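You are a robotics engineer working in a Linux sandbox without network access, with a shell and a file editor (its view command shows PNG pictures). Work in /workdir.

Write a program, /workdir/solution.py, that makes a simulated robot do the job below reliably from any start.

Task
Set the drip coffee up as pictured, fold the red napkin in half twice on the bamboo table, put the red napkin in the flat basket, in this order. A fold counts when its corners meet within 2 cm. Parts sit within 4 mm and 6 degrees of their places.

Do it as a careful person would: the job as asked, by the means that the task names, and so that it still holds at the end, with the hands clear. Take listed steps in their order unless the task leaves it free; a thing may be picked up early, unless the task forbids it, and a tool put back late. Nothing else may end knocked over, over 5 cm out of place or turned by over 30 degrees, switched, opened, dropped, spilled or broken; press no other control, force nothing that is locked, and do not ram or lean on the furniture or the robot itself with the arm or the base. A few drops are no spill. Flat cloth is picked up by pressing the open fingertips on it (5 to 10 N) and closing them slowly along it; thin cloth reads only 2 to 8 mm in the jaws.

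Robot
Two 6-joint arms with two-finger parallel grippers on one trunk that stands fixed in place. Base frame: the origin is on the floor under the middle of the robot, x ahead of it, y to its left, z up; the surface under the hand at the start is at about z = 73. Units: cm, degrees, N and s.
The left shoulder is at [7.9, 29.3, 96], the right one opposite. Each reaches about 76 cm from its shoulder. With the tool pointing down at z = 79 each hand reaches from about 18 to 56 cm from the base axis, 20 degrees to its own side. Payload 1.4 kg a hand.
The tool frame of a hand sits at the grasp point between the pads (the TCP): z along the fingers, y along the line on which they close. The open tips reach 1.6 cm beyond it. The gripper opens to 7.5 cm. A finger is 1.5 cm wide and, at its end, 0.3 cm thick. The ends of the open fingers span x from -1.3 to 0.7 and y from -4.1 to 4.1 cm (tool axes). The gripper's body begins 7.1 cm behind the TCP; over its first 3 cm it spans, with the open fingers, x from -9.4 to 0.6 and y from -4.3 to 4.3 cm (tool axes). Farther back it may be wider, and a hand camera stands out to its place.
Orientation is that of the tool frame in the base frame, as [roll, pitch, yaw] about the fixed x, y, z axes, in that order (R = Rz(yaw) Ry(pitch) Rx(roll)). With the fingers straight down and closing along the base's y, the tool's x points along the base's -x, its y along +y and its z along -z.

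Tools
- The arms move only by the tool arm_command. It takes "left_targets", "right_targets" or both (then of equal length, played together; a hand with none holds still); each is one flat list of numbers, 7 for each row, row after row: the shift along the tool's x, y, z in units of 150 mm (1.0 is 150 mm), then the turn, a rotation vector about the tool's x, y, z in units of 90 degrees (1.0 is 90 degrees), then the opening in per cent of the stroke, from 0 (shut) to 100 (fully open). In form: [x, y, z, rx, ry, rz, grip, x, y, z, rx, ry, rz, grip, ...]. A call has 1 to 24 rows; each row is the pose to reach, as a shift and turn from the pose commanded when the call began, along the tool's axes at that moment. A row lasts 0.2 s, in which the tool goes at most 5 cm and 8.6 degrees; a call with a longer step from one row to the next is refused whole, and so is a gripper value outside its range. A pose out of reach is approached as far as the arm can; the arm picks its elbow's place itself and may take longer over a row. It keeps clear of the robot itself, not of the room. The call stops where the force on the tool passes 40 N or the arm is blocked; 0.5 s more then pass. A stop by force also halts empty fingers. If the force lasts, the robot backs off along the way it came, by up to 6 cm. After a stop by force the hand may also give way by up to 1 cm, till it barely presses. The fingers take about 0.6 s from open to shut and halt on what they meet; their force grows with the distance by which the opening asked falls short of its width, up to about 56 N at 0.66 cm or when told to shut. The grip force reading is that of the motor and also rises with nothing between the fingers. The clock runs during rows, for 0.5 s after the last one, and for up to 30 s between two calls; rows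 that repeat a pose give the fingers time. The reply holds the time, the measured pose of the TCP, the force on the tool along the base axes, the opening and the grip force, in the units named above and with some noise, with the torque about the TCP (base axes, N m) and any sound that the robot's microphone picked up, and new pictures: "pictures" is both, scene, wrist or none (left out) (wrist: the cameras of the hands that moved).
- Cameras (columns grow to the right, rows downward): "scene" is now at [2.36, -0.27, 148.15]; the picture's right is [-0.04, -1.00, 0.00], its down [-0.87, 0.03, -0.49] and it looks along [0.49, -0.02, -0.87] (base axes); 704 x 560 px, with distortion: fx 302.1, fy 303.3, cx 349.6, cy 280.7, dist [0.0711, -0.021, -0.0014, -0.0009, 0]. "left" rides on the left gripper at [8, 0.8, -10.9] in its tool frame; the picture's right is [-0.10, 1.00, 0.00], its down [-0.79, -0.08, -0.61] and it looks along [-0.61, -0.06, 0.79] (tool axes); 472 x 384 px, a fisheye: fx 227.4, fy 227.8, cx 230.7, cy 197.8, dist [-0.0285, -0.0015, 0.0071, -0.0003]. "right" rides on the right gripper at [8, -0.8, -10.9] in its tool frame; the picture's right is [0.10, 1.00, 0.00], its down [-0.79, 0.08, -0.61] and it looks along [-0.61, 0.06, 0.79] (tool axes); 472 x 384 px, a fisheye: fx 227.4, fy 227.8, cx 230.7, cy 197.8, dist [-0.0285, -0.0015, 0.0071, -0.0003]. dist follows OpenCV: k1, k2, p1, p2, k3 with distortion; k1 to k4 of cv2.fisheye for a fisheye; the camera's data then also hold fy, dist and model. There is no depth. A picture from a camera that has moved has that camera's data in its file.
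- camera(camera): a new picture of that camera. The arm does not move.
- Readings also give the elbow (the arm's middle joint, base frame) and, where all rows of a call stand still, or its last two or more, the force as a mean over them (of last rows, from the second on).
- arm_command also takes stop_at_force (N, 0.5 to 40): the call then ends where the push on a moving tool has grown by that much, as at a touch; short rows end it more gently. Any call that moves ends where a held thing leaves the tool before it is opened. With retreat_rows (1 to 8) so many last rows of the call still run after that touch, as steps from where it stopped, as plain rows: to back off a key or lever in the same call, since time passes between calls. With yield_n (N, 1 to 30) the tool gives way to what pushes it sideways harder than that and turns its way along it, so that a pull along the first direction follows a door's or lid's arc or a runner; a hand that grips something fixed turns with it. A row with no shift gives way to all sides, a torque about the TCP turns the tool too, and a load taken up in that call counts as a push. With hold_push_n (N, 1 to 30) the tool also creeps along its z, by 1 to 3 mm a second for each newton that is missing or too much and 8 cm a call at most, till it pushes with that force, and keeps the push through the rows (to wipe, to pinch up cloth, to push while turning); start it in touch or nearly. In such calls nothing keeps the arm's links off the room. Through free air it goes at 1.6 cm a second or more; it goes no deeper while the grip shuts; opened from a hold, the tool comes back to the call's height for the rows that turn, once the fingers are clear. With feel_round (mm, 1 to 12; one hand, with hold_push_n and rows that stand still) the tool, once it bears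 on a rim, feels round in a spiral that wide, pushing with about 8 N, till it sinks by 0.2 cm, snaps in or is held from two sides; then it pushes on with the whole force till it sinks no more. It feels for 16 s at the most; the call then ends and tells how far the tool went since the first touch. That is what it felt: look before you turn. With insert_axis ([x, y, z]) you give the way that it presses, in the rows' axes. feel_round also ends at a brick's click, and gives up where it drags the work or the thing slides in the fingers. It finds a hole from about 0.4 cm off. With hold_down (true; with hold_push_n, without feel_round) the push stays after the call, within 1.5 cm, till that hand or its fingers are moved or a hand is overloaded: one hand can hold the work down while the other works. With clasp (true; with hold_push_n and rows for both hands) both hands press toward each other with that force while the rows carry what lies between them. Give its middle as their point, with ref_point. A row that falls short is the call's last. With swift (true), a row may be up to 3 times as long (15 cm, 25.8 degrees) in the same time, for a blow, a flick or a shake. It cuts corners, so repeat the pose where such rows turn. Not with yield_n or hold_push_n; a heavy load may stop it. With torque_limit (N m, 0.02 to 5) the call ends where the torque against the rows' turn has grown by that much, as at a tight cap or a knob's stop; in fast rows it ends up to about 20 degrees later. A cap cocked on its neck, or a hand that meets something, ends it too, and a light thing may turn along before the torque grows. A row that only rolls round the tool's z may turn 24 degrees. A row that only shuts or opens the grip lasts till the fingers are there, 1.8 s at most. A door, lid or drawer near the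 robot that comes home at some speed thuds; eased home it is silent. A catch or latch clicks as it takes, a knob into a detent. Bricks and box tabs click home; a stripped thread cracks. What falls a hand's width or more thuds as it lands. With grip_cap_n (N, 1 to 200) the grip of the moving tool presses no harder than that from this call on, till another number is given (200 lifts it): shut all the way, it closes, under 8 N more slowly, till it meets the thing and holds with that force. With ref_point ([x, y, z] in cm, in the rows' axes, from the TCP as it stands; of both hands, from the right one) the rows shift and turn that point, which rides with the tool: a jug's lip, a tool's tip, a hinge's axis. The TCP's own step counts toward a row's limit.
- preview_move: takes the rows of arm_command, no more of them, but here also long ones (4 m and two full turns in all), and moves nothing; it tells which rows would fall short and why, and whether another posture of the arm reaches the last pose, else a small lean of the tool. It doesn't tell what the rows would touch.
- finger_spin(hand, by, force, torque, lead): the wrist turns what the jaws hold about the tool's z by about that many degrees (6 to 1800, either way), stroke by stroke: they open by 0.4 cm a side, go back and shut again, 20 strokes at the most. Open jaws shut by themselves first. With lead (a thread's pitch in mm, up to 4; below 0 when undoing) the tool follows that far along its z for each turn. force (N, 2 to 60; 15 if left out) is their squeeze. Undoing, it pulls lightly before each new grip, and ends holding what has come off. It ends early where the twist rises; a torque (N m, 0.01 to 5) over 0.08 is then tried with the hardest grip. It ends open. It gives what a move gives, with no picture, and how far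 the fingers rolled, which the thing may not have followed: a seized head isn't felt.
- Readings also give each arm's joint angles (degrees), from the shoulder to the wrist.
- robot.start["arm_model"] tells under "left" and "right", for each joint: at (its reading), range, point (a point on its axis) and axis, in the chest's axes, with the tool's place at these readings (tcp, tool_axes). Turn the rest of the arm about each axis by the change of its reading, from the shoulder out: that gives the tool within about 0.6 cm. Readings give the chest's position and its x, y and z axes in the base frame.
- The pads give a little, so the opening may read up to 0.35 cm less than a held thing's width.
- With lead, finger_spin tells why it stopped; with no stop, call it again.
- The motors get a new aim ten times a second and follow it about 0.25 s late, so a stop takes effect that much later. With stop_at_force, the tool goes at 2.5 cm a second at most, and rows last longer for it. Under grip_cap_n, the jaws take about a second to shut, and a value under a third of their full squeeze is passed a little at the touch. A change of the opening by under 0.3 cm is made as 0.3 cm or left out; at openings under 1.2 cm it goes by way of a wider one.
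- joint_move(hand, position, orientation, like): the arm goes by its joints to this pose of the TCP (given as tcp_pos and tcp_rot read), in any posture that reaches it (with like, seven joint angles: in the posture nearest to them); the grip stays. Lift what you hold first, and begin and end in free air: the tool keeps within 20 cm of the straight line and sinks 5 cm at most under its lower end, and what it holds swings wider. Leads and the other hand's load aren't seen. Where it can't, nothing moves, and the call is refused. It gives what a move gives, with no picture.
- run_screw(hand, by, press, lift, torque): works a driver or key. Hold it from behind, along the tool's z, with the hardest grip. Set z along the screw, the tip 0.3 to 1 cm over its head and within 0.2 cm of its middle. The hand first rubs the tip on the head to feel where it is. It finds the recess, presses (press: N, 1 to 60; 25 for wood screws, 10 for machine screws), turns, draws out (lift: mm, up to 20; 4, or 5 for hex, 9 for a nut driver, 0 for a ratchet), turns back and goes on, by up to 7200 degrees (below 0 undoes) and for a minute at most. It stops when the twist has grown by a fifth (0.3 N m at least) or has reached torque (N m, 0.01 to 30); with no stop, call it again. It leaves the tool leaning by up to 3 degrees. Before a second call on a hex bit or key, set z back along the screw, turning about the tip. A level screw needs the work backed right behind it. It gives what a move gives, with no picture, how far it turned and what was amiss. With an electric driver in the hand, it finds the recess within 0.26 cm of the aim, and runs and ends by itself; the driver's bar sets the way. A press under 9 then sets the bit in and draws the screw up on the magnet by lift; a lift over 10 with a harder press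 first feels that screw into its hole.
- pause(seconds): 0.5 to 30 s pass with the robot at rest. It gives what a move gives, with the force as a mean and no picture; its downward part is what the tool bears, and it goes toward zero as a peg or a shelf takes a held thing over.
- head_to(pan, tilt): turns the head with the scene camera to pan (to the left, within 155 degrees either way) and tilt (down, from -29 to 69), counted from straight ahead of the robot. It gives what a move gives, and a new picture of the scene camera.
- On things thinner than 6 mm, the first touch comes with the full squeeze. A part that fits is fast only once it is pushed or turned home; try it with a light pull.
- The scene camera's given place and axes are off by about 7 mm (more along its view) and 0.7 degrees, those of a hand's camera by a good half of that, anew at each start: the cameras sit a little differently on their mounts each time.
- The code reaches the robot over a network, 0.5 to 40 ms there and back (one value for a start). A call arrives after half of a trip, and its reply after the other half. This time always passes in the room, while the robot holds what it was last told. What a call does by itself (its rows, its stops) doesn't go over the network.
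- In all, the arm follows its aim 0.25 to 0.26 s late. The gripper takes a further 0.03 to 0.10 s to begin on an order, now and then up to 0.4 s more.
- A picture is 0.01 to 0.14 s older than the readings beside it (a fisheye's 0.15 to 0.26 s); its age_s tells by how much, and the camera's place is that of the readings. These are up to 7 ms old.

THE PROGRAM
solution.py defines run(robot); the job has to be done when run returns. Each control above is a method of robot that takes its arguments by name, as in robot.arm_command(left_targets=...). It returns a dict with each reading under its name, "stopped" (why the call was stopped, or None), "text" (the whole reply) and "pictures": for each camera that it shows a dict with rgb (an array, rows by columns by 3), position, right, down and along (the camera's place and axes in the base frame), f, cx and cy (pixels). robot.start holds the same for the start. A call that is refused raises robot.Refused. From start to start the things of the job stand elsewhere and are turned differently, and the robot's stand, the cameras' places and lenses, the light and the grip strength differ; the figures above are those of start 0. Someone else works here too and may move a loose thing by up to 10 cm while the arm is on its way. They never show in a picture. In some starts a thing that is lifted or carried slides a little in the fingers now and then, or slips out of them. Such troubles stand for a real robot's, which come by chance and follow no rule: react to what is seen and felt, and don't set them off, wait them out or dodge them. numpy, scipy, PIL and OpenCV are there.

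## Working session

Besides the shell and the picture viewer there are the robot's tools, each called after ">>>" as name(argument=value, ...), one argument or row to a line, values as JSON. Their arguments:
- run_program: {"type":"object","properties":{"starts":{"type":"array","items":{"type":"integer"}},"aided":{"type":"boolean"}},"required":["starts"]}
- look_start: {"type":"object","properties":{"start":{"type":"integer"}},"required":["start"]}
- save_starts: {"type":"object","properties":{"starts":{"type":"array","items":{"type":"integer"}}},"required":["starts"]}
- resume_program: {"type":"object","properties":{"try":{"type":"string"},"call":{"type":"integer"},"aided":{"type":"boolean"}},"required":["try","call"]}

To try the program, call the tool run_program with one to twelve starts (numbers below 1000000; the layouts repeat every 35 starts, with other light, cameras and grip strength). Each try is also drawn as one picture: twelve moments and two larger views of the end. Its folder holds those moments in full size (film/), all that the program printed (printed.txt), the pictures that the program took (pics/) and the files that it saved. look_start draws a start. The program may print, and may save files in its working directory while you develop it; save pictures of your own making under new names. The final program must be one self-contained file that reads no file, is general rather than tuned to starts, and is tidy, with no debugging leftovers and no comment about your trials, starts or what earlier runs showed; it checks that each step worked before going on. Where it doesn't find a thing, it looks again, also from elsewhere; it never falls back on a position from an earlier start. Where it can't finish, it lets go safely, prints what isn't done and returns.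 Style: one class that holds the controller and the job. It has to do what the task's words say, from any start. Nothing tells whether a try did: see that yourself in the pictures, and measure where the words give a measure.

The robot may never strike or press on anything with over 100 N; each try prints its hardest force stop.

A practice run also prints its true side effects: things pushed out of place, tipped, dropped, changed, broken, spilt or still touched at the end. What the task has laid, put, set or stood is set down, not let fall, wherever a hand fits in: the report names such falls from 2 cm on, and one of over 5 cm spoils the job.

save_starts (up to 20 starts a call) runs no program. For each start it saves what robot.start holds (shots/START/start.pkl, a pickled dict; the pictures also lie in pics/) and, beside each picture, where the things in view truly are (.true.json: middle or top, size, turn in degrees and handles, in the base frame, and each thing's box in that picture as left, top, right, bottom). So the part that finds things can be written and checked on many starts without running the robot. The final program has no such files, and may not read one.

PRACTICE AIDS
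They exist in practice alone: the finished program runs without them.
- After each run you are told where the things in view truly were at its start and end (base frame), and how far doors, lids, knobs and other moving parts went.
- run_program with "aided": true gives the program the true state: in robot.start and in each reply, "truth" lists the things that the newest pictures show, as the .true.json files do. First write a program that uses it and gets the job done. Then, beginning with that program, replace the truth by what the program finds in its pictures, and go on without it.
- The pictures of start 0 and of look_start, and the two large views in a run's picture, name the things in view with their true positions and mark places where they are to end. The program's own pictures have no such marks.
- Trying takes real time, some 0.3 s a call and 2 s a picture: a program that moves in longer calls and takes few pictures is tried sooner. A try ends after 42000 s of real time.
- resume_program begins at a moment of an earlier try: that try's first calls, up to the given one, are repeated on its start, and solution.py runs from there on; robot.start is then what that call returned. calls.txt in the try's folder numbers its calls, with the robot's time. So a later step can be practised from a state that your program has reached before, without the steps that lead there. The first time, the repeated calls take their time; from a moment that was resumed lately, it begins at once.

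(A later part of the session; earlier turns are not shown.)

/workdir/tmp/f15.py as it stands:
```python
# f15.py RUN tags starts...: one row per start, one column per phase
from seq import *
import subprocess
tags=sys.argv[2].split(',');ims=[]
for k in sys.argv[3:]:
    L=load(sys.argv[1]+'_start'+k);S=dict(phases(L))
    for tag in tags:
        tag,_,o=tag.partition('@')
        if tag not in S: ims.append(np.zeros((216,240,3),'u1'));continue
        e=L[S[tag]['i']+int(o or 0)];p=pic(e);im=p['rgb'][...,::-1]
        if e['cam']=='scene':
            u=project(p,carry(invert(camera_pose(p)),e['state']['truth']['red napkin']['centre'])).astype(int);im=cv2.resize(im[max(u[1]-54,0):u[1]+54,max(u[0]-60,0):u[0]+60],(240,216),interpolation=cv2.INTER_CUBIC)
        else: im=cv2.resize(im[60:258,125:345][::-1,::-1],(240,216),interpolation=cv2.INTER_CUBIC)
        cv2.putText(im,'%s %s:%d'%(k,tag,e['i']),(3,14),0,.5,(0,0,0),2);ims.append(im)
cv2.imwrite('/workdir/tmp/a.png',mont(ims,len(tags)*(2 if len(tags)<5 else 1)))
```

>>> run_program(
  starts=[875,878,879,885,888,889,890,893,894,897,900,903],
  aided=true,
)

```text
start 875: the program ran to its end; ended at 208 s after 85 calls; force stops 0; side effects: none; picture: runs/043_start875/film.png
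truly, at the start (base frame, cm): coffee server middle [54.8, -5.6, 73.9], turned -92.0 degrees; small tumbler middle [38.6, 1.0, 76.9], turned -78.0 degrees; phin cup middle [31.9, -9.8, 76.0], turned -90.0 degrees; phin press middle [29.8, 2.7, 75.0], turned -75.0 degrees; phin lid middle [42.6, -7.6, 74.5], turned -97.0 degrees; milk pot middle [32.0, -17.5, 75.3], turned -90.0 degrees; small tea cup middle [42.6, -16.0, 75.1], turned -94.0 degrees; red napkin middle [46.7, 19.9, 73.0], its own corners [[30.3, 34.9, 73.1], [31.8, 4.6, 73.1], [62.1, 5.6, 73.1], [60.6, 35.8, 73.1]], 100% lying open; bamboo table top [60.0, 36.5, 73.0], turned -90.0 degrees; guest basket top [43.6, -31.3, 73.4], turned -91.0 degrees; flat basket middle [43.6, -31.3, 74.2], turned -91.0 degrees
truly, at the end (base frame, cm): coffee server middle [54.8, -5.6, 73.9], turned -92.0 degrees; small tumbler middle [37.7, 0.5, 76.9], turned -79.0 degrees; phin cup middle [31.9, -9.8, 76.0], turned -90.0 degrees; phin press middle [29.7, 2.6, 75.0], turned -75.0 degrees; phin lid middle [42.6, -7.6, 74.5], turned -97.0 degrees; milk pot middle [32.0, -17.5, 75.3], turned -90.0 degrees; small tea cup middle [42.6, -16.0, 75.1], turned -94.0 degrees; red napkin middle [43.1, 17.0, 73.9], its own corners [[45.5, 26.1, 73.1], [50.2, 22.5, 75.7], [45.3, 23.2, 73.3], [45.2, 25.6, 73.1]], 25% lying open; bamboo table top [60.0, 36.5, 73.0], turned -90.0 degrees; guest basket top [43.6, -31.3, 73.4], turned -91.0 degrees; flat basket middle [43.6, -31.3, 74.2], turned -91.0 degrees

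start 878: the program ran to its end; ended at 212 s after 91 calls; force stops 0; side effects: none; picture: runs/043_start878/film.png
truly, at the start (base frame, cm): coffee server middle [61.6, -13.7, 73.9], turned -80.0 degrees; small tumbler middle [47.4, -5.9, 76.9], turned -63.0 degrees; phin cup middle [37.1, -13.2, 76.0], turned -85.0 degrees; phin press middle [37.7, -2.9, 75.0], turned -145.0 degrees; phin lid middle [47.8, -14.0, 74.5], turned -90.0 degrees; milk pot middle [37.3, -22.0, 75.3], turned -95.0 degrees; small tea cup middle [46.6, -21.5, 75.1], turned -89.0 degrees; red napkin middle [50.1, 17.5, 73.0], its own corners [[33.8, 32.6, 73.1], [35.1, 2.3, 73.1], [65.4, 3.0, 73.1], [64.1, 33.3, 73.1]], 100% lying open; bamboo table top [65.0, 31.5, 73.0], turned -90.0 degrees; guest basket top [53.9, -37.5, 73.4], turned -92.0 degrees; flat basket middle [53.9, -37.5, 74.2], turned -92.0 degrees
truly, at the end (base frame, cm): coffee server middle [61.6, -13.7, 73.9], turned -80.0 degrees; small tumbler middle [51.3, -6.6, 76.9], turned -96.0 degrees; phin cup middle [35.4, -13.4, 76.1], turned -117.0 degrees; phin press middle [37.2, -3.9, 75.0], turned -144.0 degrees; phin lid middle [47.8, -14.0, 74.5], turned -90.0 degrees; milk pot middle [37.3, -22.0, 75.3], turned -95.0 degrees; small tea cup middle [46.6, -21.5, 75.1], turned -89.0 degrees; red napkin middle [42.9, 4.7, 73.7], its own corners [[46.4, 14.1, 73.1], [48.4, 13.6, 73.4], [40.5, 3.2, 73.7], [46.5, 13.3, 73.1]], 25% lying open; bamboo table top [65.0, 31.5, 73.0], turned -90.0 degrees; guest basket top [53.9, -37.5, 73.4], turned -92.0 degrees; flat basket middle [53.9, -37.5, 74.2], turned -92.0 degrees

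start 879: the program ran to its end; ended at 210 s after 91 calls; force stops 0; side effects: none; picture: runs/043_start879/film.png
truly, at the start (base frame, cm): coffee server middle [67.0, -5.0, 73.9], turned -83.0 degrees; small tumbler middle [49.6, 0.9, 76.9], turned -119.0 degrees; phin cup middle [35.8, -8.9, 76.0], turned -84.0 degrees; phin press middle [35.9, 2.1, 75.0], turned 147.0 degrees; phin lid middle [45.2, -8.7, 74.5], turned -99.0 degrees; milk pot middle [37.9, -18.1, 75.3], turned -101.0 degrees; small tea cup middle [51.5, -17.3, 75.1], turned -69.0 degrees; red napkin middle [51.0, 21.7, 73.0], its own corners [[36.0, 38.0, 73.1], [34.8, 7.8, 73.1], [65.1, 6.0, 73.1], [66.3, 36.2, 73.1]], 100% lying open; bamboo table top [65.0, 36.5, 73.0], turned -90.0 degrees; guest basket top [45.9, -33.4, 73.4], turned -85.0 degrees; flat basket middle [45.9, -33.4, 74.2], turned -85.0 degrees
truly, at the end (base frame, cm): coffee server middle [67.0, -5.0, 73.9], turned -83.0 degrees; small tumbler middle [50.6, 0.7, 76.9], turned -110.0 degrees; phin cup middle [35.8, -8.9, 76.0], turned -84.0 degrees; phin press middle [35.9, 2.1, 75.0], turned 147.0 degrees; phin lid middle [45.2, -8.7, 74.5], turned -99.0 degrees; milk pot middle [37.9, -18.1, 75.3], turned -101.0 degrees; small tea cup middle [51.5, -17.3, 75.1], turned -69.0 degrees; red napkin middle [41.8, 14.0, 73.7], its own corners [[46.5, 23.9, 73.1], [46.6, 22.2, 74.2], [47.1, 20.5, 73.7], [45.7, 23.6, 73.1]], 27% lying open; bamboo table top [65.0, 36.5, 73.0], turned -90.0 degrees; guest basket top [45.9, -33.4, 73.4], turned -85.0 degrees; flat basket middle [45.9, -33.4, 74.2], turned -85.0 degrees

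start 885: the program ran to its end; ended at 205 s after 87 calls; force stops 0; side effects: none; picture: runs/043_start885/film.png
truly, at the start (base frame, cm): coffee server middle [65.5, -5.9, 73.9], turned -104.0 degrees; small tumbler middle [48.7, 1.6, 76.9], turned -78.0 degrees; phin cup middle [37.9, -9.3, 76.0], turned -79.0 degrees; phin press middle [35.5, 0.6, 75.0], turned -106.0 degrees; phin lid middle [47.7, -9.4, 74.5], turned -79.0 degrees; milk pot middle [38.7, -17.6, 75.3], turned -77.0 degrees; small tea cup middle [47.5, -17.5, 75.1], turned -91.0 degrees; red napkin middle [48.2, 22.8, 73.0], its own corners [[32.7, 38.7, 73.1], [32.4, 8.4, 73.1], [62.8, 7.6, 73.1], [63.0, 37.8, 73.1]], 100% lying open; bamboo table top [65.0, 36.5, 73.0], turned -90.0 degrees; guest basket top [45.8, -32.6, 73.4], turned -92.0 degrees; flat basket middle [45.8, -32.6, 74.2], turned -92.0 degrees
truly, at the end (base frame, cm): coffee server middle [65.5, -5.9, 73.9], turned -104.0 degrees; small tumbler middle [49.0, 1.5, 76.9], turned -83.0 degrees; phin cup middle [34.1, -10.4, 76.1], turned -67.0 degrees; phin press middle [35.5, 0.6, 75.0], turned -106.0 degrees; phin lid middle [47.7, -9.4, 74.5], turned -79.0 degrees; milk pot middle [38.7, -17.6, 75.3], turned -77.0 degrees; small tea cup middle [47.5, -17.5, 75.1], turned -91.0 degrees; red napkin middle [45.1, 13.2, 73.7], its own corners [[48.1, 22.3, 73.1], [52.1, 20.9, 73.8], [51.5, 19.9, 73.7], [48.5, 21.9, 73.1]], 28% lying open; bamboo table top [65.0, 36.5, 73.0], turned -90.0 degrees; guest basket top [45.8, -32.6, 73.4], turned -92.0 degrees; flat basket middle [45.8, -32.6, 74.2], turned -92.0 degrees

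start 888: the program ran to its end; ended at 207 s after 92 calls; force stops 0; side effects: none; picture: runs/043_start888/film.png
truly, at the start (base frame, cm): coffee server middle [58.0, -4.6, 73.9], turned -87.0 degrees; small tumbler middle [45.4, 7.3, 76.9], turned -88.0 degrees; phin cup middle [35.3, -3.7, 76.0], turned -54.0 degrees; phin press middle [37.1, 6.1, 75.0], turned -14.0 degrees; phin lid middle [45.4, -2.5, 74.5], turned -7.0 degrees; milk pot middle [35.6, -14.9, 75.3], turned -109.0 degrees; small tea cup middle [45.6, -11.2, 75.1], turned -87.0 degrees; red napkin middle [50.1, 25.9, 73.0], its own corners [[34.6, 41.8, 73.1], [34.3, 11.5, 73.1], [64.7, 10.7, 73.1], [64.9, 40.9, 73.1]], 100% lying open; bamboo table top [65.0, 41.5, 73.0], turned -90.0 degrees; guest basket top [49.9, -29.1, 73.4], turned -90.0 degrees; flat basket middle [49.9, -29.1, 74.2], turned -90.0 degrees
truly, at the end (base frame, cm): coffee server middle [58.0, -4.6, 73.9], turned -87.0 degrees; small tumbler middle [50.1, 9.2, 76.9], turned -91.0 degrees; phin cup middle [34.8, -3.1, 76.0], turned -32.0 degrees; phin press middle [37.1, 6.1, 75.0], turned -14.0 degrees; phin lid middle [46.2, -2.4, 74.5], turned -8.0 degrees; milk pot middle [35.6, -14.9, 75.3], turned -109.0 degrees; small tea cup middle [45.6, -11.2, 75.1], turned -87.0 degrees; red napkin middle [41.0, 15.8, 73.5], its own corners [[44.7, 25.4, 73.1], [43.9, 25.6, 73.8], [42.7, 25.4, 74.2], [44.8, 24.7, 73.1]], 27% lying open; bamboo table top [65.0, 41.5, 73.0], turned -90.0 degrees; guest basket top [49.9, -29.1, 73.4], turned -90.0 degrees; flat basket middle [49.9, -29.1, 74.2], turned -90.0 degrees

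start 889: the program ran to its end; ended at 214 s after 94 calls; force stops 0; side effects: none; picture: runs/043_start889/film.png
truly, at the start (base frame, cm): coffee server middle [59.5, -14.0, 73.9], turned -90.0 degrees; small tumbler middle [47.9, -6.4, 76.9], turned 82.0 degrees; phin cup middle [37.0, -13.8, 76.0], turned -106.0 degrees; phin press middle [39.7, -3.8, 75.0], turned -106.0 degrees; phin lid middle [47.8, -14.0, 74.5], turned -90.0 degrees; milk pot middle [32.9, -24.3, 75.3], turned 123.0 degrees; small tea cup middle [48.2, -22.9, 75.1], turned -89.0 degrees; red napkin middle [51.4, 17.6, 73.0], its own corners [[36.3, 33.9, 73.1], [35.2, 3.6, 73.1], [65.6, 2.0, 73.1], [66.6, 32.2, 73.1]], 100% lying open; bamboo table top [65.0, 31.5, 73.0], turned -90.0 degrees; guest basket top [51.1, -37.7, 73.4], turned -93.0 degrees; flat basket middle [51.1, -37.7, 74.2], turned -93.0 degrees
truly, at the end (base frame, cm): coffee server middle [59.5, -14.0, 73.9], turned -90.0 degrees; small tumbler middle [48.8, -6.7, 76.9], turned 64.0 degrees; phin cup middle [35.6, -13.8, 76.1], turned -115.0 degrees; phin press middle [39.7, -3.8, 75.0], turned -106.0 degrees; phin lid middle [47.8, -14.0, 74.5], turned -90.0 degrees; milk pot middle [32.9, -24.3, 75.3], turned 123.0 degrees; small tea cup middle [48.2, -22.9, 75.1], turned -89.0 degrees; red napkin middle [44.9, 4.4, 73.8], its own corners [[49.4, 12.9, 73.1], [53.8, 10.7, 73.1], [49.5, 11.6, 73.4], [49.5, 11.6, 73.1]], 27% lying open; bamboo table top [65.0, 31.5, 73.0], turned -90.0 degrees; guest basket top [51.1, -37.7, 73.4], turned -93.0 degrees; flat basket middle [51.1, -37.7, 74.2], turned -93.0 degrees

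start 890: the program ran to its end; ended at 199 s after 82 calls; force stops 0; side effects: none; picture: runs/043_start890/film.png
truly, at the start (base frame, cm): coffee server middle [60.5, -4.2, 73.9], turned -93.0 degrees; small tumbler middle [46.1, 2.3, 76.9], turned -93.0 degrees; phin cup middle [39.2, -11.0, 76.0], turned -93.0 degrees; phin press middle [36.3, 1.3, 75.0], turned 102.0 degrees; phin lid middle [47.9, -9.7, 74.5], turned -95.0 degrees; milk pot middle [34.5, -19.6, 75.3], turned 103.0 degrees; small tea cup middle [48.1, -17.6, 75.1], turned -88.0 degrees; red napkin middle [48.2, 20.6, 73.0], its own corners [[32.3, 36.0, 73.1], [32.8, 5.8, 73.1], [63.2, 5.8, 73.1], [62.6, 36.0, 73.1]], 100% lying open; bamboo table top [65.0, 36.5, 73.0], turned -90.0 degrees; guest basket top [54.9, -32.8, 73.4], turned -88.0 degrees; flat basket middle [54.9, -32.8, 74.2], turned -88.0 degrees; teal t-shirt middle [56.6, 65.5, 73.2], its own corners (two of the hem, then the upper outer ends) [[34.7, 47.3, 73.2], [32.3, 80.5, 73.2], [66.3, 91.5, 73.3], [69.8, 41.2, 73.3]], the middle of its top edge [76.8, 67.0, 73.2], 100% lying open
truly, at the end (base frame, cm): coffee server middle [60.5, -4.2, 73.9], turned -93.0 degrees; small tumbler middle [48.6, 3.9, 76.9], turned -94.0 degrees; phin cup middle [44.8, -10.9, 76.1], turned -91.0 degrees; phin press middle [36.3, 1.3, 75.0], turned 102.0 degrees; phin lid middle [50.6, -9.5, 74.6], turned -97.0 degrees; milk pot middle [34.5, -19.6, 75.3], turned 103.0 degrees; small tea cup middle [48.1, -17.6, 75.1], turned -88.0 degrees; red napkin middle [39.0, 10.5, 73.9], its own corners [[43.5, 17.9, 73.1], [47.2, 17.7, 73.1], [42.0, 18.1, 73.2], [42.1, 18.1, 73.1]], 24% lying open; bamboo table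 top [65.0, 36.5, 73.0], turned -90.0 degrees; guest basket top [54.9, -32.8, 73.4], turned -88.0 degrees; flat basket middle [54.9, -32.8, 74.2], turned -88.0 degrees

start 893: the program ran to its end; ended at 203 s after 85 calls; force stops 0; side effects: none; picture: runs/043_start893/film.png
truly, at the start (base frame, cm): coffee server middle [67.1, -9.7, 73.9], turned -75.0 degrees; small tumbler middle [52.4, -0.4, 76.9], turned -139.0 degrees; phin cup middle [42.0, -9.7, 76.0], turned -89.0 degrees; phin press middle [40.5, 0.9, 75.0], turned -58.0 degrees; phin lid middle [51.8, -11.1, 74.5], turned -95.0 degrees; milk pot middle [39.5, -18.1, 75.3], turned 2.0 degrees; small tea cup middle [53.3, -18.3, 75.1], turned -87.0 degrees; red napkin middle [58.6, 22.0, 73.0], its own corners [[42.1, 36.9, 73.1], [43.8, 6.6, 73.1], [74.1, 7.7, 73.1], [72.4, 37.9, 73.1]], 100% lying open; bamboo table top [70.0, 36.5, 73.0], turned -90.0 degrees; guest basket top [51.7, -33.4, 73.4], turned -88.0 degrees; flat basket middle [51.7, -33.4, 74.2], turned -88.0 degrees
truly, at the end (base frame, cm): coffee server middle [67.1, -9.7, 73.9], turned -75.0 degrees; small tumbler middle [52.7, -0.5, 76.9], turned -149.0 degrees; phin cup middle [42.8, -12.5, 76.1], turned -81.0 degrees; phin press middle [40.5, 0.9, 75.0], turned -58.0 degrees; phin lid middle [51.8, -11.1, 74.5], turned -95.0 degrees; milk pot middle [39.5, -18.1, 75.3], turned 2.0 degrees; small tea cup middle [53.3, -18.3, 75.1], turned -87.0 degrees; red napkin middle [47.6, 11.9, 73.8], its own corners [[52.2, 21.2, 73.1], [53.1, 17.9, 73.4], [50.9, 18.8, 73.8], [52.2, 20.8, 73.1]], 25% lying open; bamboo table top [70.0, 36.5, 73.0], turned -90.0 degrees; guest basket top [51.7, -33.4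, 73.4], turned -88.0 degrees; flat basket middle [51.7, -33.4, 74.2], turned -88.0 degrees

start 894: the program ran to its end; ended at 141 s after 61 calls; force stops 0; side effects: guest press is still touched; guest napkin is still touched; picture: runs/043_start894/film.png
truly, at the start (base frame, cm): coffee server middle [62.2, -14.0, 73.9], turned -91.0 degrees; small tumbler middle [39.5, -4.5, 76.9], turned -81.0 degrees; phin cup middle [32.7, -13.3, 76.0], turned -90.0 degrees; phin press middle [32.1, -2.3, 75.0], turned -88.0 degrees; phin lid middle [41.9, -13.2, 74.5], turned -58.0 degrees; milk pot middle [31.1, -21.8, 75.3], turned 26.0 degrees; small tea cup middle [41.9, -22.9, 75.1], turned -97.0 degrees; red napkin middle [46.3, 16.5, 73.0], its own corners [[29.4, 30.9, 73.1], [31.9, 0.7, 73.1], [62.2, 2.7, 73.1], [59.7, 32.8, 73.1]], 100% lying open; bamboo table top [60.0, 31.5, 73.0], turned -90.0 degrees; guest basket top [41.0, -37.3, 73.4], turned -90.0 degrees; flat basket middle [41.0, -37.3, 74.2], turned -90.0 degrees
truly, at the end (base frame, cm): coffee server middle [62.2, -14.0, 73.9], turned -91.0 degrees; small tumbler middle [39.5, -4.5, 76.9], turned -81.0 degrees; phin cup middle [32.7, -13.3, 76.0], turned -90.0 degrees; phin press middle [32.6, -1.7, 75.0], turned -89.0 degrees; phin lid middle [41.9, -13.2, 74.5], turned -58.0 degrees; milk pot middle [31.1, -21.8, 75.3], turned 26.0 degrees; red napkin middle [40.7, 8.0, 74.1], its own corners [[55.0, 15.7, 73.3], [27.7, 12.0, 74.8], [27.5, 11.8, 75.0], [54.3, 16.2, 73.1]], 43% lying open; bamboo table top [60.0, 31.5, 73.0], turned -90.0 degrees; flat basket middle [41.0, -37.3, 74.2], turned -90.0 degrees

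start 897: the program ran to its end; ended at 204 s after 84 calls; force stops 0; side effects: none; picture: runs/043_start897/film.png
truly, at the start (base frame, cm): coffee server middle [64.7, -8.4, 73.9], turned -95.0 degrees; small tumbler middle [49.0, -0.7, 76.9], turned -92.0 degrees; phin cup middle [42.0, -8.9, 76.0], turned -92.0 degrees; phin press middle [39.4, -0.3, 75.0], turned -89.0 degrees; phin lid middle [52.8, -9.0, 74.5], turned -90.0 degrees; milk pot middle [44.6, -17.4, 75.3], turned 103.0 degrees; small tea cup middle [51.6, -16.6, 75.1], turned -86.0 degrees; red napkin middle [58.0, 21.3, 73.0], its own corners [[44.0, 38.5, 73.1], [40.9, 8.4, 73.1], [71.1, 4.8, 73.1], [74.1, 34.9, 73.1]], 100% lying open; bamboo table top [70.0, 36.5, 73.0], turned -90.0 degrees; guest basket top [53.6, -33.2, 73.4], turned -92.0 degrees; flat basket middle [53.6, -33.2, 74.2], turned -92.0 degrees
truly, at the end (base frame, cm): coffee server middle [64.7, -8.4, 73.9], turned -95.0 degrees; small tumbler middle [57.9, 3.4, 76.9], turned -44.0 degrees; phin cup middle [42.0, -8.9, 76.0], turned -92.0 degrees; phin press middle [39.4, -0.3, 75.0], turned -89.0 degrees; phin lid middle [52.8, -9.0, 74.5], turned -90.0 degrees; milk pot middle [44.6, -17.4, 75.3], turned 103.0 degrees; small tea cup middle [51.6, -16.6, 75.1], turned -86.0 degrees; red napkin middle [48.9, 8.6, 74.3], its own corners [[44.3, 16.5, 73.1], [48.2, 8.6, 75.4], [54.9, 16.0, 74.4], [51.1, 17.4, 73.1]], 20% lying open; bamboo table top [70.0, 36.5, 73.0], turned -90.0 degrees; guest basket top [53.6, -33.2, 73.4], turned -92.0 degrees; flat basket middle [53.6, -33.2, 74.2], turned -92.0 degrees

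start 900: the program ran to its end; ended at 200 s after 83 calls; force stops 0; side effects: none; picture: runs/043_start900/film.png
truly, at the start (base frame, cm): coffee server middle [64.9, -10.9, 73.9], turned -93.0 degrees; small tumbler middle [46.8, -3.9, 76.9], turned -72.0 degrees; phin cup middle [41.0, -13.7, 76.0], turned -92.0 degrees; phin press middle [38.5, -5.6, 75.0], turned -14.0 degrees; phin lid middle [52.1, -13.8, 74.5], turned -84.0 degrees; milk pot middle [42.8, -22.0, 75.3], turned -106.0 degrees; small tea cup middle [53.1, -21.4, 75.1], turned -86.0 degrees; red napkin middle [57.5, 17.2, 73.0], its own corners [[42.1, 33.2, 73.1], [41.6, 2.9, 73.1], [72.0, 1.9, 73.1], [72.4, 32.1, 73.1]], 100% lying open; bamboo table top [70.0, 31.5, 73.0], turned -90.0 degrees; guest basket top [52.3, -37.7, 73.4], turned -83.0 degrees; flat basket middle [52.3, -37.7, 74.2], turned -83.0 degrees
truly, at the end (base frame, cm): coffee server middle [64.9, -10.9, 73.9], turned -93.0 degrees; small tumbler middle [46.8, -3.9, 76.9], turned -72.0 degrees; phin cup middle [40.4, -16.6, 76.1], turned -94.0 degrees; phin press middle [38.5, -5.6, 75.0], turned -14.0 degrees; phin lid middle [52.1, -13.8, 74.5], turned -84.0 degrees; milk pot middle [42.8, -22.0, 75.3], turned -106.0 degrees; small tea cup middle [53.1, -21.4, 75.1], turned -86.0 degrees; red napkin middle [46.5, 10.0, 73.5], its own corners [[51.8, 19.2, 73.1], [52.7, 18.1, 74.2], [52.2, 17.2, 74.0], [52.1, 17.9, 73.1]], 27% lying open; bamboo table top [70.0, 31.5, 73.0], turned -90.0 degrees; guest basket top [52.3, -37.7, 73.4], turned -83.0 degrees; flat basket middle [52.3, -37.7, 74.2], turned -83.0 degrees

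start 903: the program ran to its end; ended at 215 s after 91 calls; force stops 0; side effects: none; picture: runs/043_start903/film.png
truly, at the start (base frame, cm): coffee server middle [61.9, -2.4, 73.9], turned 81.0 degrees; small tumbler middle [48.8, 5.0, 76.9], turned 93.0 degrees; phin cup middle [36.3, -4.2, 76.0], turned -88.0 degrees; phin press middle [34.5, 7.1, 75.0], turned 144.0 degrees; phin lid middle [45.5, -3.6, 74.5], turned -92.0 degrees; milk pot middle [36.6, -14.9, 75.3], turned -60.0 degrees; small tea cup middle [44.9, -11.9, 75.1], turned -92.0 degrees; red napkin middle [53.8, 27.4, 73.0], its own corners [[38.4, 43.5, 73.1], [37.9, 13.2, 73.1], [68.2, 12.0, 73.1], [68.8, 42.3, 73.1]], 100% lying open; bamboo table top [65.0, 41.5, 73.0], turned -90.0 degrees; guest basket top [59.5, -27.6, 73.4], turned -82.0 degrees; flat basket middle [59.5, -27.6, 74.2], turned -82.0 degrees
truly, at the end (base frame, cm): coffee server middle [61.9, -2.4, 73.9], turned 81.0 degrees; small tumbler middle [49.9, 5.6, 76.9], turned 108.0 degrees; phin cup middle [33.8, -5.4, 76.1], turned -111.0 degrees; phin press middle [34.6, 6.3, 75.0], turned 143.0 degrees; phin lid middle [45.5, -3.6, 74.5], turned -92.0 degrees; milk pot middle [36.6, -14.9, 75.3], turned -60.0 degrees; small tea cup middle [44.9, -11.9, 75.1], turned -92.0 degrees; red napkin middle [39.8, 20.1, 73.5], its own corners [[45.6, 30.0, 73.1], [44.0, 28.3, 75.4], [43.4, 26.9, 74.0], [46.4, 27.6, 73.1]], 28% lying open; bamboo table top [65.0, 41.5, 73.0], turned -90.0 degrees; guest basket top [59.5, -27.6, 73.4], turned -82.0 degrees
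```

```bash
cd /workdir/tmp; python3 seq.py 043 F1 pinl opnl F2 2>&1 | sed 's/{.*}//' | cut -c1-110; python3 f15.py 043 F1,pinl@-2,pinl,opnl@-1,opnl,F2@-1 875 879 885 888 889 890 893 900
```

```text
875 {'inset2': (4.3, 1.0), 'deep2': 3.5, 'bias1': (-0.4, 0.5), 'inset4': 1 ['                                 
   F1  #30 a  8 0-3  0.0,-0.4, 0.1 | 1-2  1.1,-0.7, 0.1
   pinl#36 a 11 0-3  0.4,-0.4, 0.0 | 1-2  0.3,-0.7,-0.1
   opnl#57 a 36 c0  0.5, 0.1, 0.0 | c1 -3.4,-1.8, 2.5 | c2 -5.7,-0.9, 2.2 MAX 6.7 xy 6.3
   F2  #63 a 20 c0  0.5, 0.4, 0.0 | c1  3.6,-4.6, 2.6 | c2 -0.7,-2.3, 0.2 MAX 6.5 xy 5.9
878 {'inset2': (4.3, 1.0), 'deep2': 3.5, 'bias1': (-0.4, 0.5), 'inset4': 1 ['                                 
   F1  #30 a  9 0-3  0.3,-0.9, 0.6 | 1-2  0.9,-0.7, 0.2
   pinl#42 a 16 0-3  0.4,-0.8, 0.6 | 1-2  0.4, 0.1, 2.7
   opnl#57 a 20 c0  0.4, 0.2, 0.1 | c1  1.3,-2.0, 1.3 | c2 -9.7,-7.1, 0.8 MAX 12.5 xy 12.5
   F2  #63 a 23 c0  0.2, 0.8, 0.0 | c1  1.9,-0.5, 0.3 | c2 -9.5,-6.9, 0.6 MAX 13.1 xy 13.1
879 {'inset2': (4.3, 1.0), 'deep2': 3.5, 'bias1': (-0.4, 0.5), 'inset4': 1 ['                                 
   F1  #30 a 10 0-3  0.5,-1.0, 0.3 | 1-2  1.2,-1.1, 0.1
   pinl#36 a 14 0-3  0.8,-1.1, 0.2 | 1-2  0.3, 1.5,-0.2
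   opnl#57 a 17 c0  0.9,-0.2, 0.0 | c1  0.5,-1.5, 1.1 | c2  0.1,-3.3, 1.3 MAX 3.5 xy 3.3
   F2  #63 a 16 c0  0.9, 0.1, 0.0 | c1  0.5,-1.6, 1.1 | c2  0.5,-3.4, 0.6 MAX 3.5 xy 3.5
885 {'inset2': (4.3, 1.0), 'deep2': 3.5, 'bias1': (-0.4, 0.5), 'inset4': 1 ['                                 
   F1  #30 a 12 0-3 -0.2,-0.8, 0.1 | 1-2  0.7,-1.3, 0.1
   pinl#42 a 17 0-3 -0.1,-0.6, 0.2 | 1-2  0.5,-1.5, 0.6
   opnl#57 a 16 c0 -0.1, 0.1, 0.1 | c1 -0.9,-4.4, 2.6 | c2 -1.1,-3.5, 2.7 MAX 5.3 xy 4.6
   F2  #63 a 13 c0 -0.3, 0.5, 0.0 | c1  3.3,-1.8, 0.7 | c2  2.5,-2.6, 0.6 MAX 4.3 xy 4.2
888 {'inset2': (4.3, 1.0), 'deep2': 3.5, 'bias1': (-0.4, 0.5), 'inset4': 1 ['                                 
   F1  #28 a  6 0-3  0.3,-0.8, 0.2 | 1-2  3.4, 0.6, 0.0
   pinl#34 a  7 0-3  0.4,-0.3, 0.1 | 1-2  2.1, 1.0, 0.9
   opnl#55 a 29 c0  0.3, 0.5, 0.0 | c1 -0.7, 1.1, 1.4 | c2 -3.3, 0.9, 2.6 MAX 4.4 xy 3.6
   F2  #61 a 27 c0  0.2, 0.7, 0.0 | c1 -0.4, 1.2, 0.7 | c2 -1.5, 1.6, 1.1 MAX 2.5 xy 2.2
889 {'inset2': (4.3, 1.0), 'deep2': 3.5, 'bias1': (-0.4, 0.5), 'inset4': 1 ['                                 
   F1  #30 a 15 0-3  0.4,-0.4, 0.4 | 1-2  3.1, 0.2, 0.0
   pinl#42 a 23 0-3  0.4,-0.1, 0.2 | 1-2  0.5,-0.6, 0.4
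   opnl#57 a  9 c0  0.1, 1.2, 0.0 | c1  0.3,-2.3, 4.6 | c2  0.0,-0.4, 1.0 MAX 5.8 xy 3.5
   F2  #63 a  7 c0  0.1, 1.3, 0.0 | c1  4.2,-1.4, 0.0 | c2  0.0, 0.0, 0.3 MAX 4.9 xy 4.9
890 {'inset2': (4.3, 1.0), 'deep2': 3.5, 'bias1': (-0.4, 0.5), 'inset4': 1 ['                                 
   F1  #30 a 10 0-3  0.7,-1.2, 0.1 | 1-2  2.2, 0.9,-0.2
   pinl#36 a 10 0-3  1.2,-1.3, 0.1 | 1-2  2.8, 1.0, 2.2
   opnl#57 a 17 c0  1.3,-0.8, 0.0 | c1  0.7,-1.5, 2.0 | c2 -2.1,-0.1, 1.5 MAX 3.8 xy 3.5
   F2  #63 a 13 c0  1.3,-0.5, 0.0 | c1  4.9,-1.5, 0.0 | c2 -0.1, 0.0, 0.1 MAX 5.2 xy 5.2
893 {'inset2': (4.3, 1.0), 'deep2': 3.5, 'bias1': (-0.4, 0.5), 'inset4': 1 ['                                 
   F1  #30 a  8 0-3  0.2,-1.1, 0.4 | 1-2  3.5,-0.4, 0.1
   pinl#42 a 18 0-3  0.2,-0.8, 0.2 | 1-2 -0.4,-1.8, 0.9
   opnl#57 a 15 c0  0.1, 0.2, 0.0 | c1  0.1,-3.3, 0.6 | c2 -2.1,-2.5, 1.4 MAX 3.7 xy 3.5
   F2  #63 a 15 c0  0.1, 0.4, 0.0 | c1  0.1,-3.0, 0.3 | c2 -1.8,-1.6, 0.7 MAX 3.4 xy 3.4
894 {'inset2': (4.3, 1.0), 'deep2': 3.5, 'bias1': (-0.4, 0.5), 'inset4': 1 ["the napkin's corner is not where 
   F1  #28 a  9 0-3 -0.1,-0.6, 0.1 | 1-2  1.1,-0.3, 0.3
   pinl#34 a 11 0-3  0.6,-0.6, 0.2 | 1-2  0.1, 0.3, 0.0
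897 {'inset2': (4.3, 1.0), 'deep2': 3.5, 'bias1': (-0.4, 0.5), 'inset4': 1 ['                                 
   F1  #30 a 19 0-3 -0.8, 0.2, 0.6 | 1-2  0.7,-1.5,-0.1
   pinl#42 a 17 0-3 -0.8, 0.5, 0.3 | 1-2 -0.4,-5.9, 0.1
   opnl#57 a 45 c0 -5.2, 4.3, 0.0 | c1 -9.7,-4.4, 2.4 | c2 -0.8,-1.5, 3.5 MAX 10.9 xy 10.6
   F2  #63 a 38 c0 -5.9, 3.5, 0.0 | c1 -7.7,-5.1, 2.3 | c2  2.1,-3.4, 1.3 MAX 10.7 xy 10.6
900 {'inset2': (4.3, 1.0), 'deep2': 3.5, 'bias1': (-0.4, 0.5), 'inset4': 1 ['                                 
   F1  #30 a  8 0-3 -0.1, 0.1, 0.6 | 1-2  1.1,-0.8, 0.2
   pinl#36 a  9 0-3  0.0, 0.0, 0.6 | 1-2  0.0, 0.1, 1.9
   opnl#57 a 12 c0  0.0, 1.1, 0.0 | c1  0.6,-0.1, 1.7 | c2 -1.6,-0.8, 2.2 MAX 3.3 xy 2.5
   F2  #63 a 10 c0 -0.1, 1.3, 0.0 | c1  0.6, 0.1, 1.1 | c2 -0.0,-0.7, 0.9 MAX 2.2 xy 2.0
903 {'inset2': (4.3, 1.0), 'deep2': 3.5, 'bias1': (-0.4, 0.5), 'inset4': 1 ['                                 
   F1  #30 a  9 0-3  0.3,-0.0, 0.1 | 1-2  1.7,-0.5, 0.3
   pinl#42 a 12 0-3 -0.2, 1.0, 0.0 | 1-2  0.0, 0.1,-0.1
   opnl#57 a 14 c0 -0.3, 2.2, 0.0 | c1 -2.4, 0.7, 2.7 | c2 -3.2,-0.0, 1.2 MAX 3.9 xy 3.7
   F2  #63 a 13 c0 -0.2, 2.5, 0.0 | c1 -2.2, 1.2, 2.3 | c2 -3.1,-0.0, 0.9 MAX 3.9 xy 3.8
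```

View /workdir/tmp/a.png

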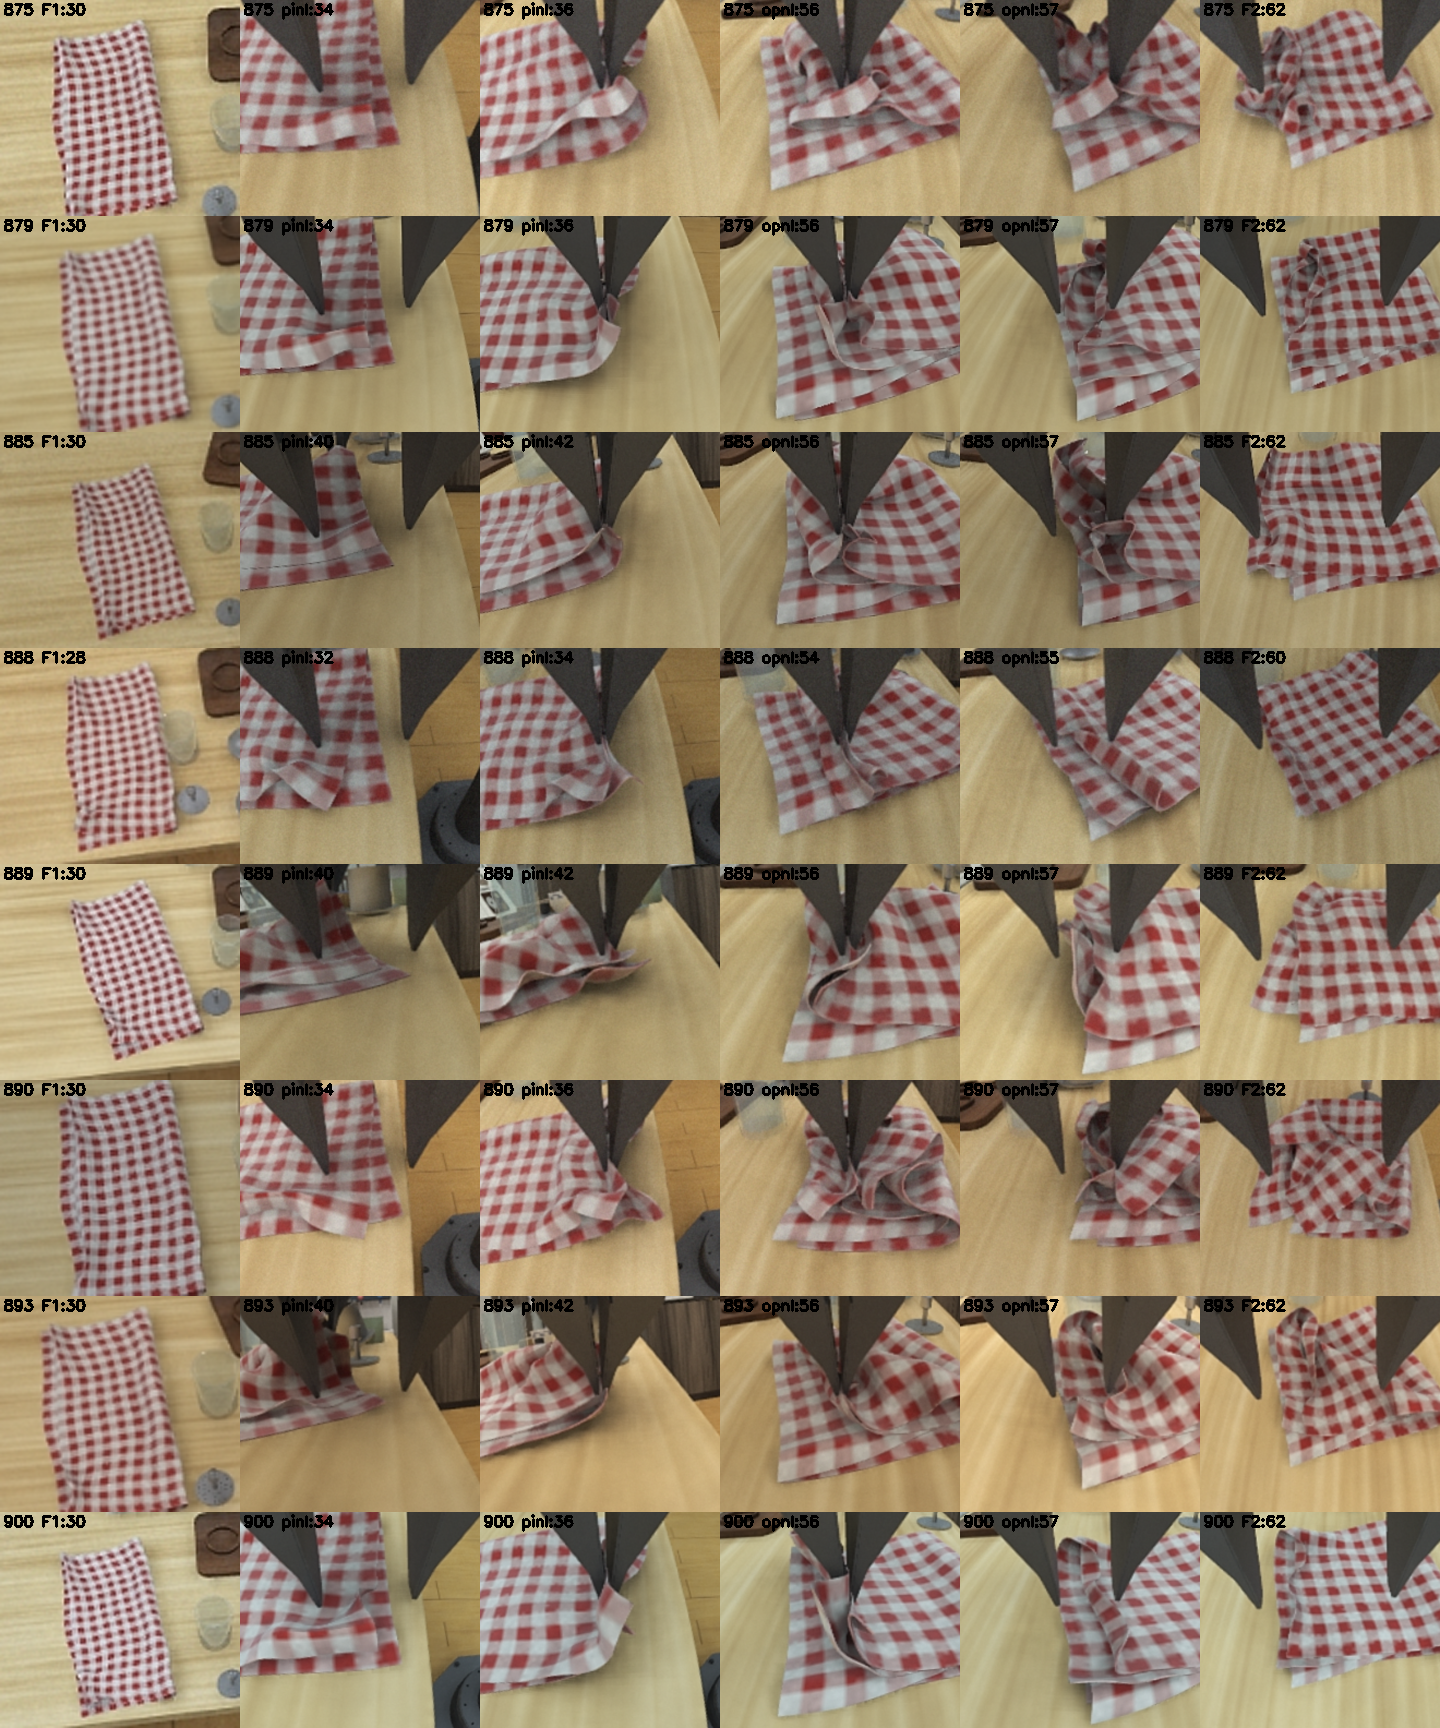

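```bash
cd /workdir/tmp; grep -n -A14 "def smooth" src_v15/70_napkin.py; grep -n "smooth" src_v1[2345]/70_napkin.py; python3 f15.py 041 F1@-6,F1@-5,F1@-4,F1@-3,F1@-2,pinl@-2 805 806 807 808 811 812 814 826
```

```text
206:    def smooth(self, hand, corner, inset):
207-        """Strokes a creased hem flat toward a corner, a frame with x into the cloth.
208-
209-        One finger holds the cloth down while the other, a little higher, opens over the hem.
210-        """
211-        way, start, lift = corner[:3, 0], V['gap4'], V['lift4']
212-        spot = carry(corner, [V['behind'] - start / 2, inset, 0])
213-        self.touch({hand: (spot, heading(way) + 90)}, -3 * way, start, np.degrees(lift / (start + 0.3)))
214-        gaps = np.minimum(np.arange(start + 0.4, V['behind'] + V['past'] + 0.8, 0.4), V['behind'] + V['past'])
215-        self.play({hand: [gathering(self.aim[hand], way, start, gap, -lift, V['follow4']) for gap in gaps]}, look=True, hold_push_n=V['force2'])
216-
217-    def slide(self, aims, way):
218-        """Presses shut fingers on the napkin and draws it over the table."""
219-        self.touch(aims, way)
220-        self.glide({hand: [shift(*way) @ self.aim[hand]] for hand in aims}, speed=0.8, hold_push_n=V['force2'])
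src_v12/70_napkin.py:189:    def smooth(self, hand, corner, facing):
src_v12/70_napkin.py:230:        """Lifts the strip's near end over to its far end, and smooths the pinched hem down."""
src_v12/70_napkin.py:256:        for hand in V['smooth']:
src_v12/70_napkin.py:259:            self.smooth(hand, ends[hand], facings[hand])
src_v13/70_napkin.py:194:    def smooth(self, hand, corner, facing):
src_v13/70_napkin.py:236:        """Lifts the strip's near end over to its far end, and smooths the pinched hem down."""
src_v13/70_napkin.py:262:        for hand in V['smooth']:
src_v13/70_napkin.py:265:            self.smooth(hand, ends[hand], facings[hand])
src_v14/70_napkin.py:201:    def smooth(self, hand, corner, facing):
src_v14/70_napkin.py:243:        """Lifts the strip's near end over to its far end, and smooths the pinched hem down."""
src_v14/70_napkin.py:269:        for hand in V['smooth']:
src_v14/70_napkin.py:272:            self.smooth(hand, ends[hand], facings[hand])
src_v15/70_napkin.py:206:    def smooth(self, hand, corner, inset):
src_v15/70_napkin.py:262:        self.smooth('right', ends['right'], V['inset5'])
src_v15/70_napkin.py:266:        """Lifts the strip's near end over to its far end, and smooths the pinched hem down."""
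src_v15/70_napkin.py:292:        self.smooth('left', ends['left'], V['inset4'])
```

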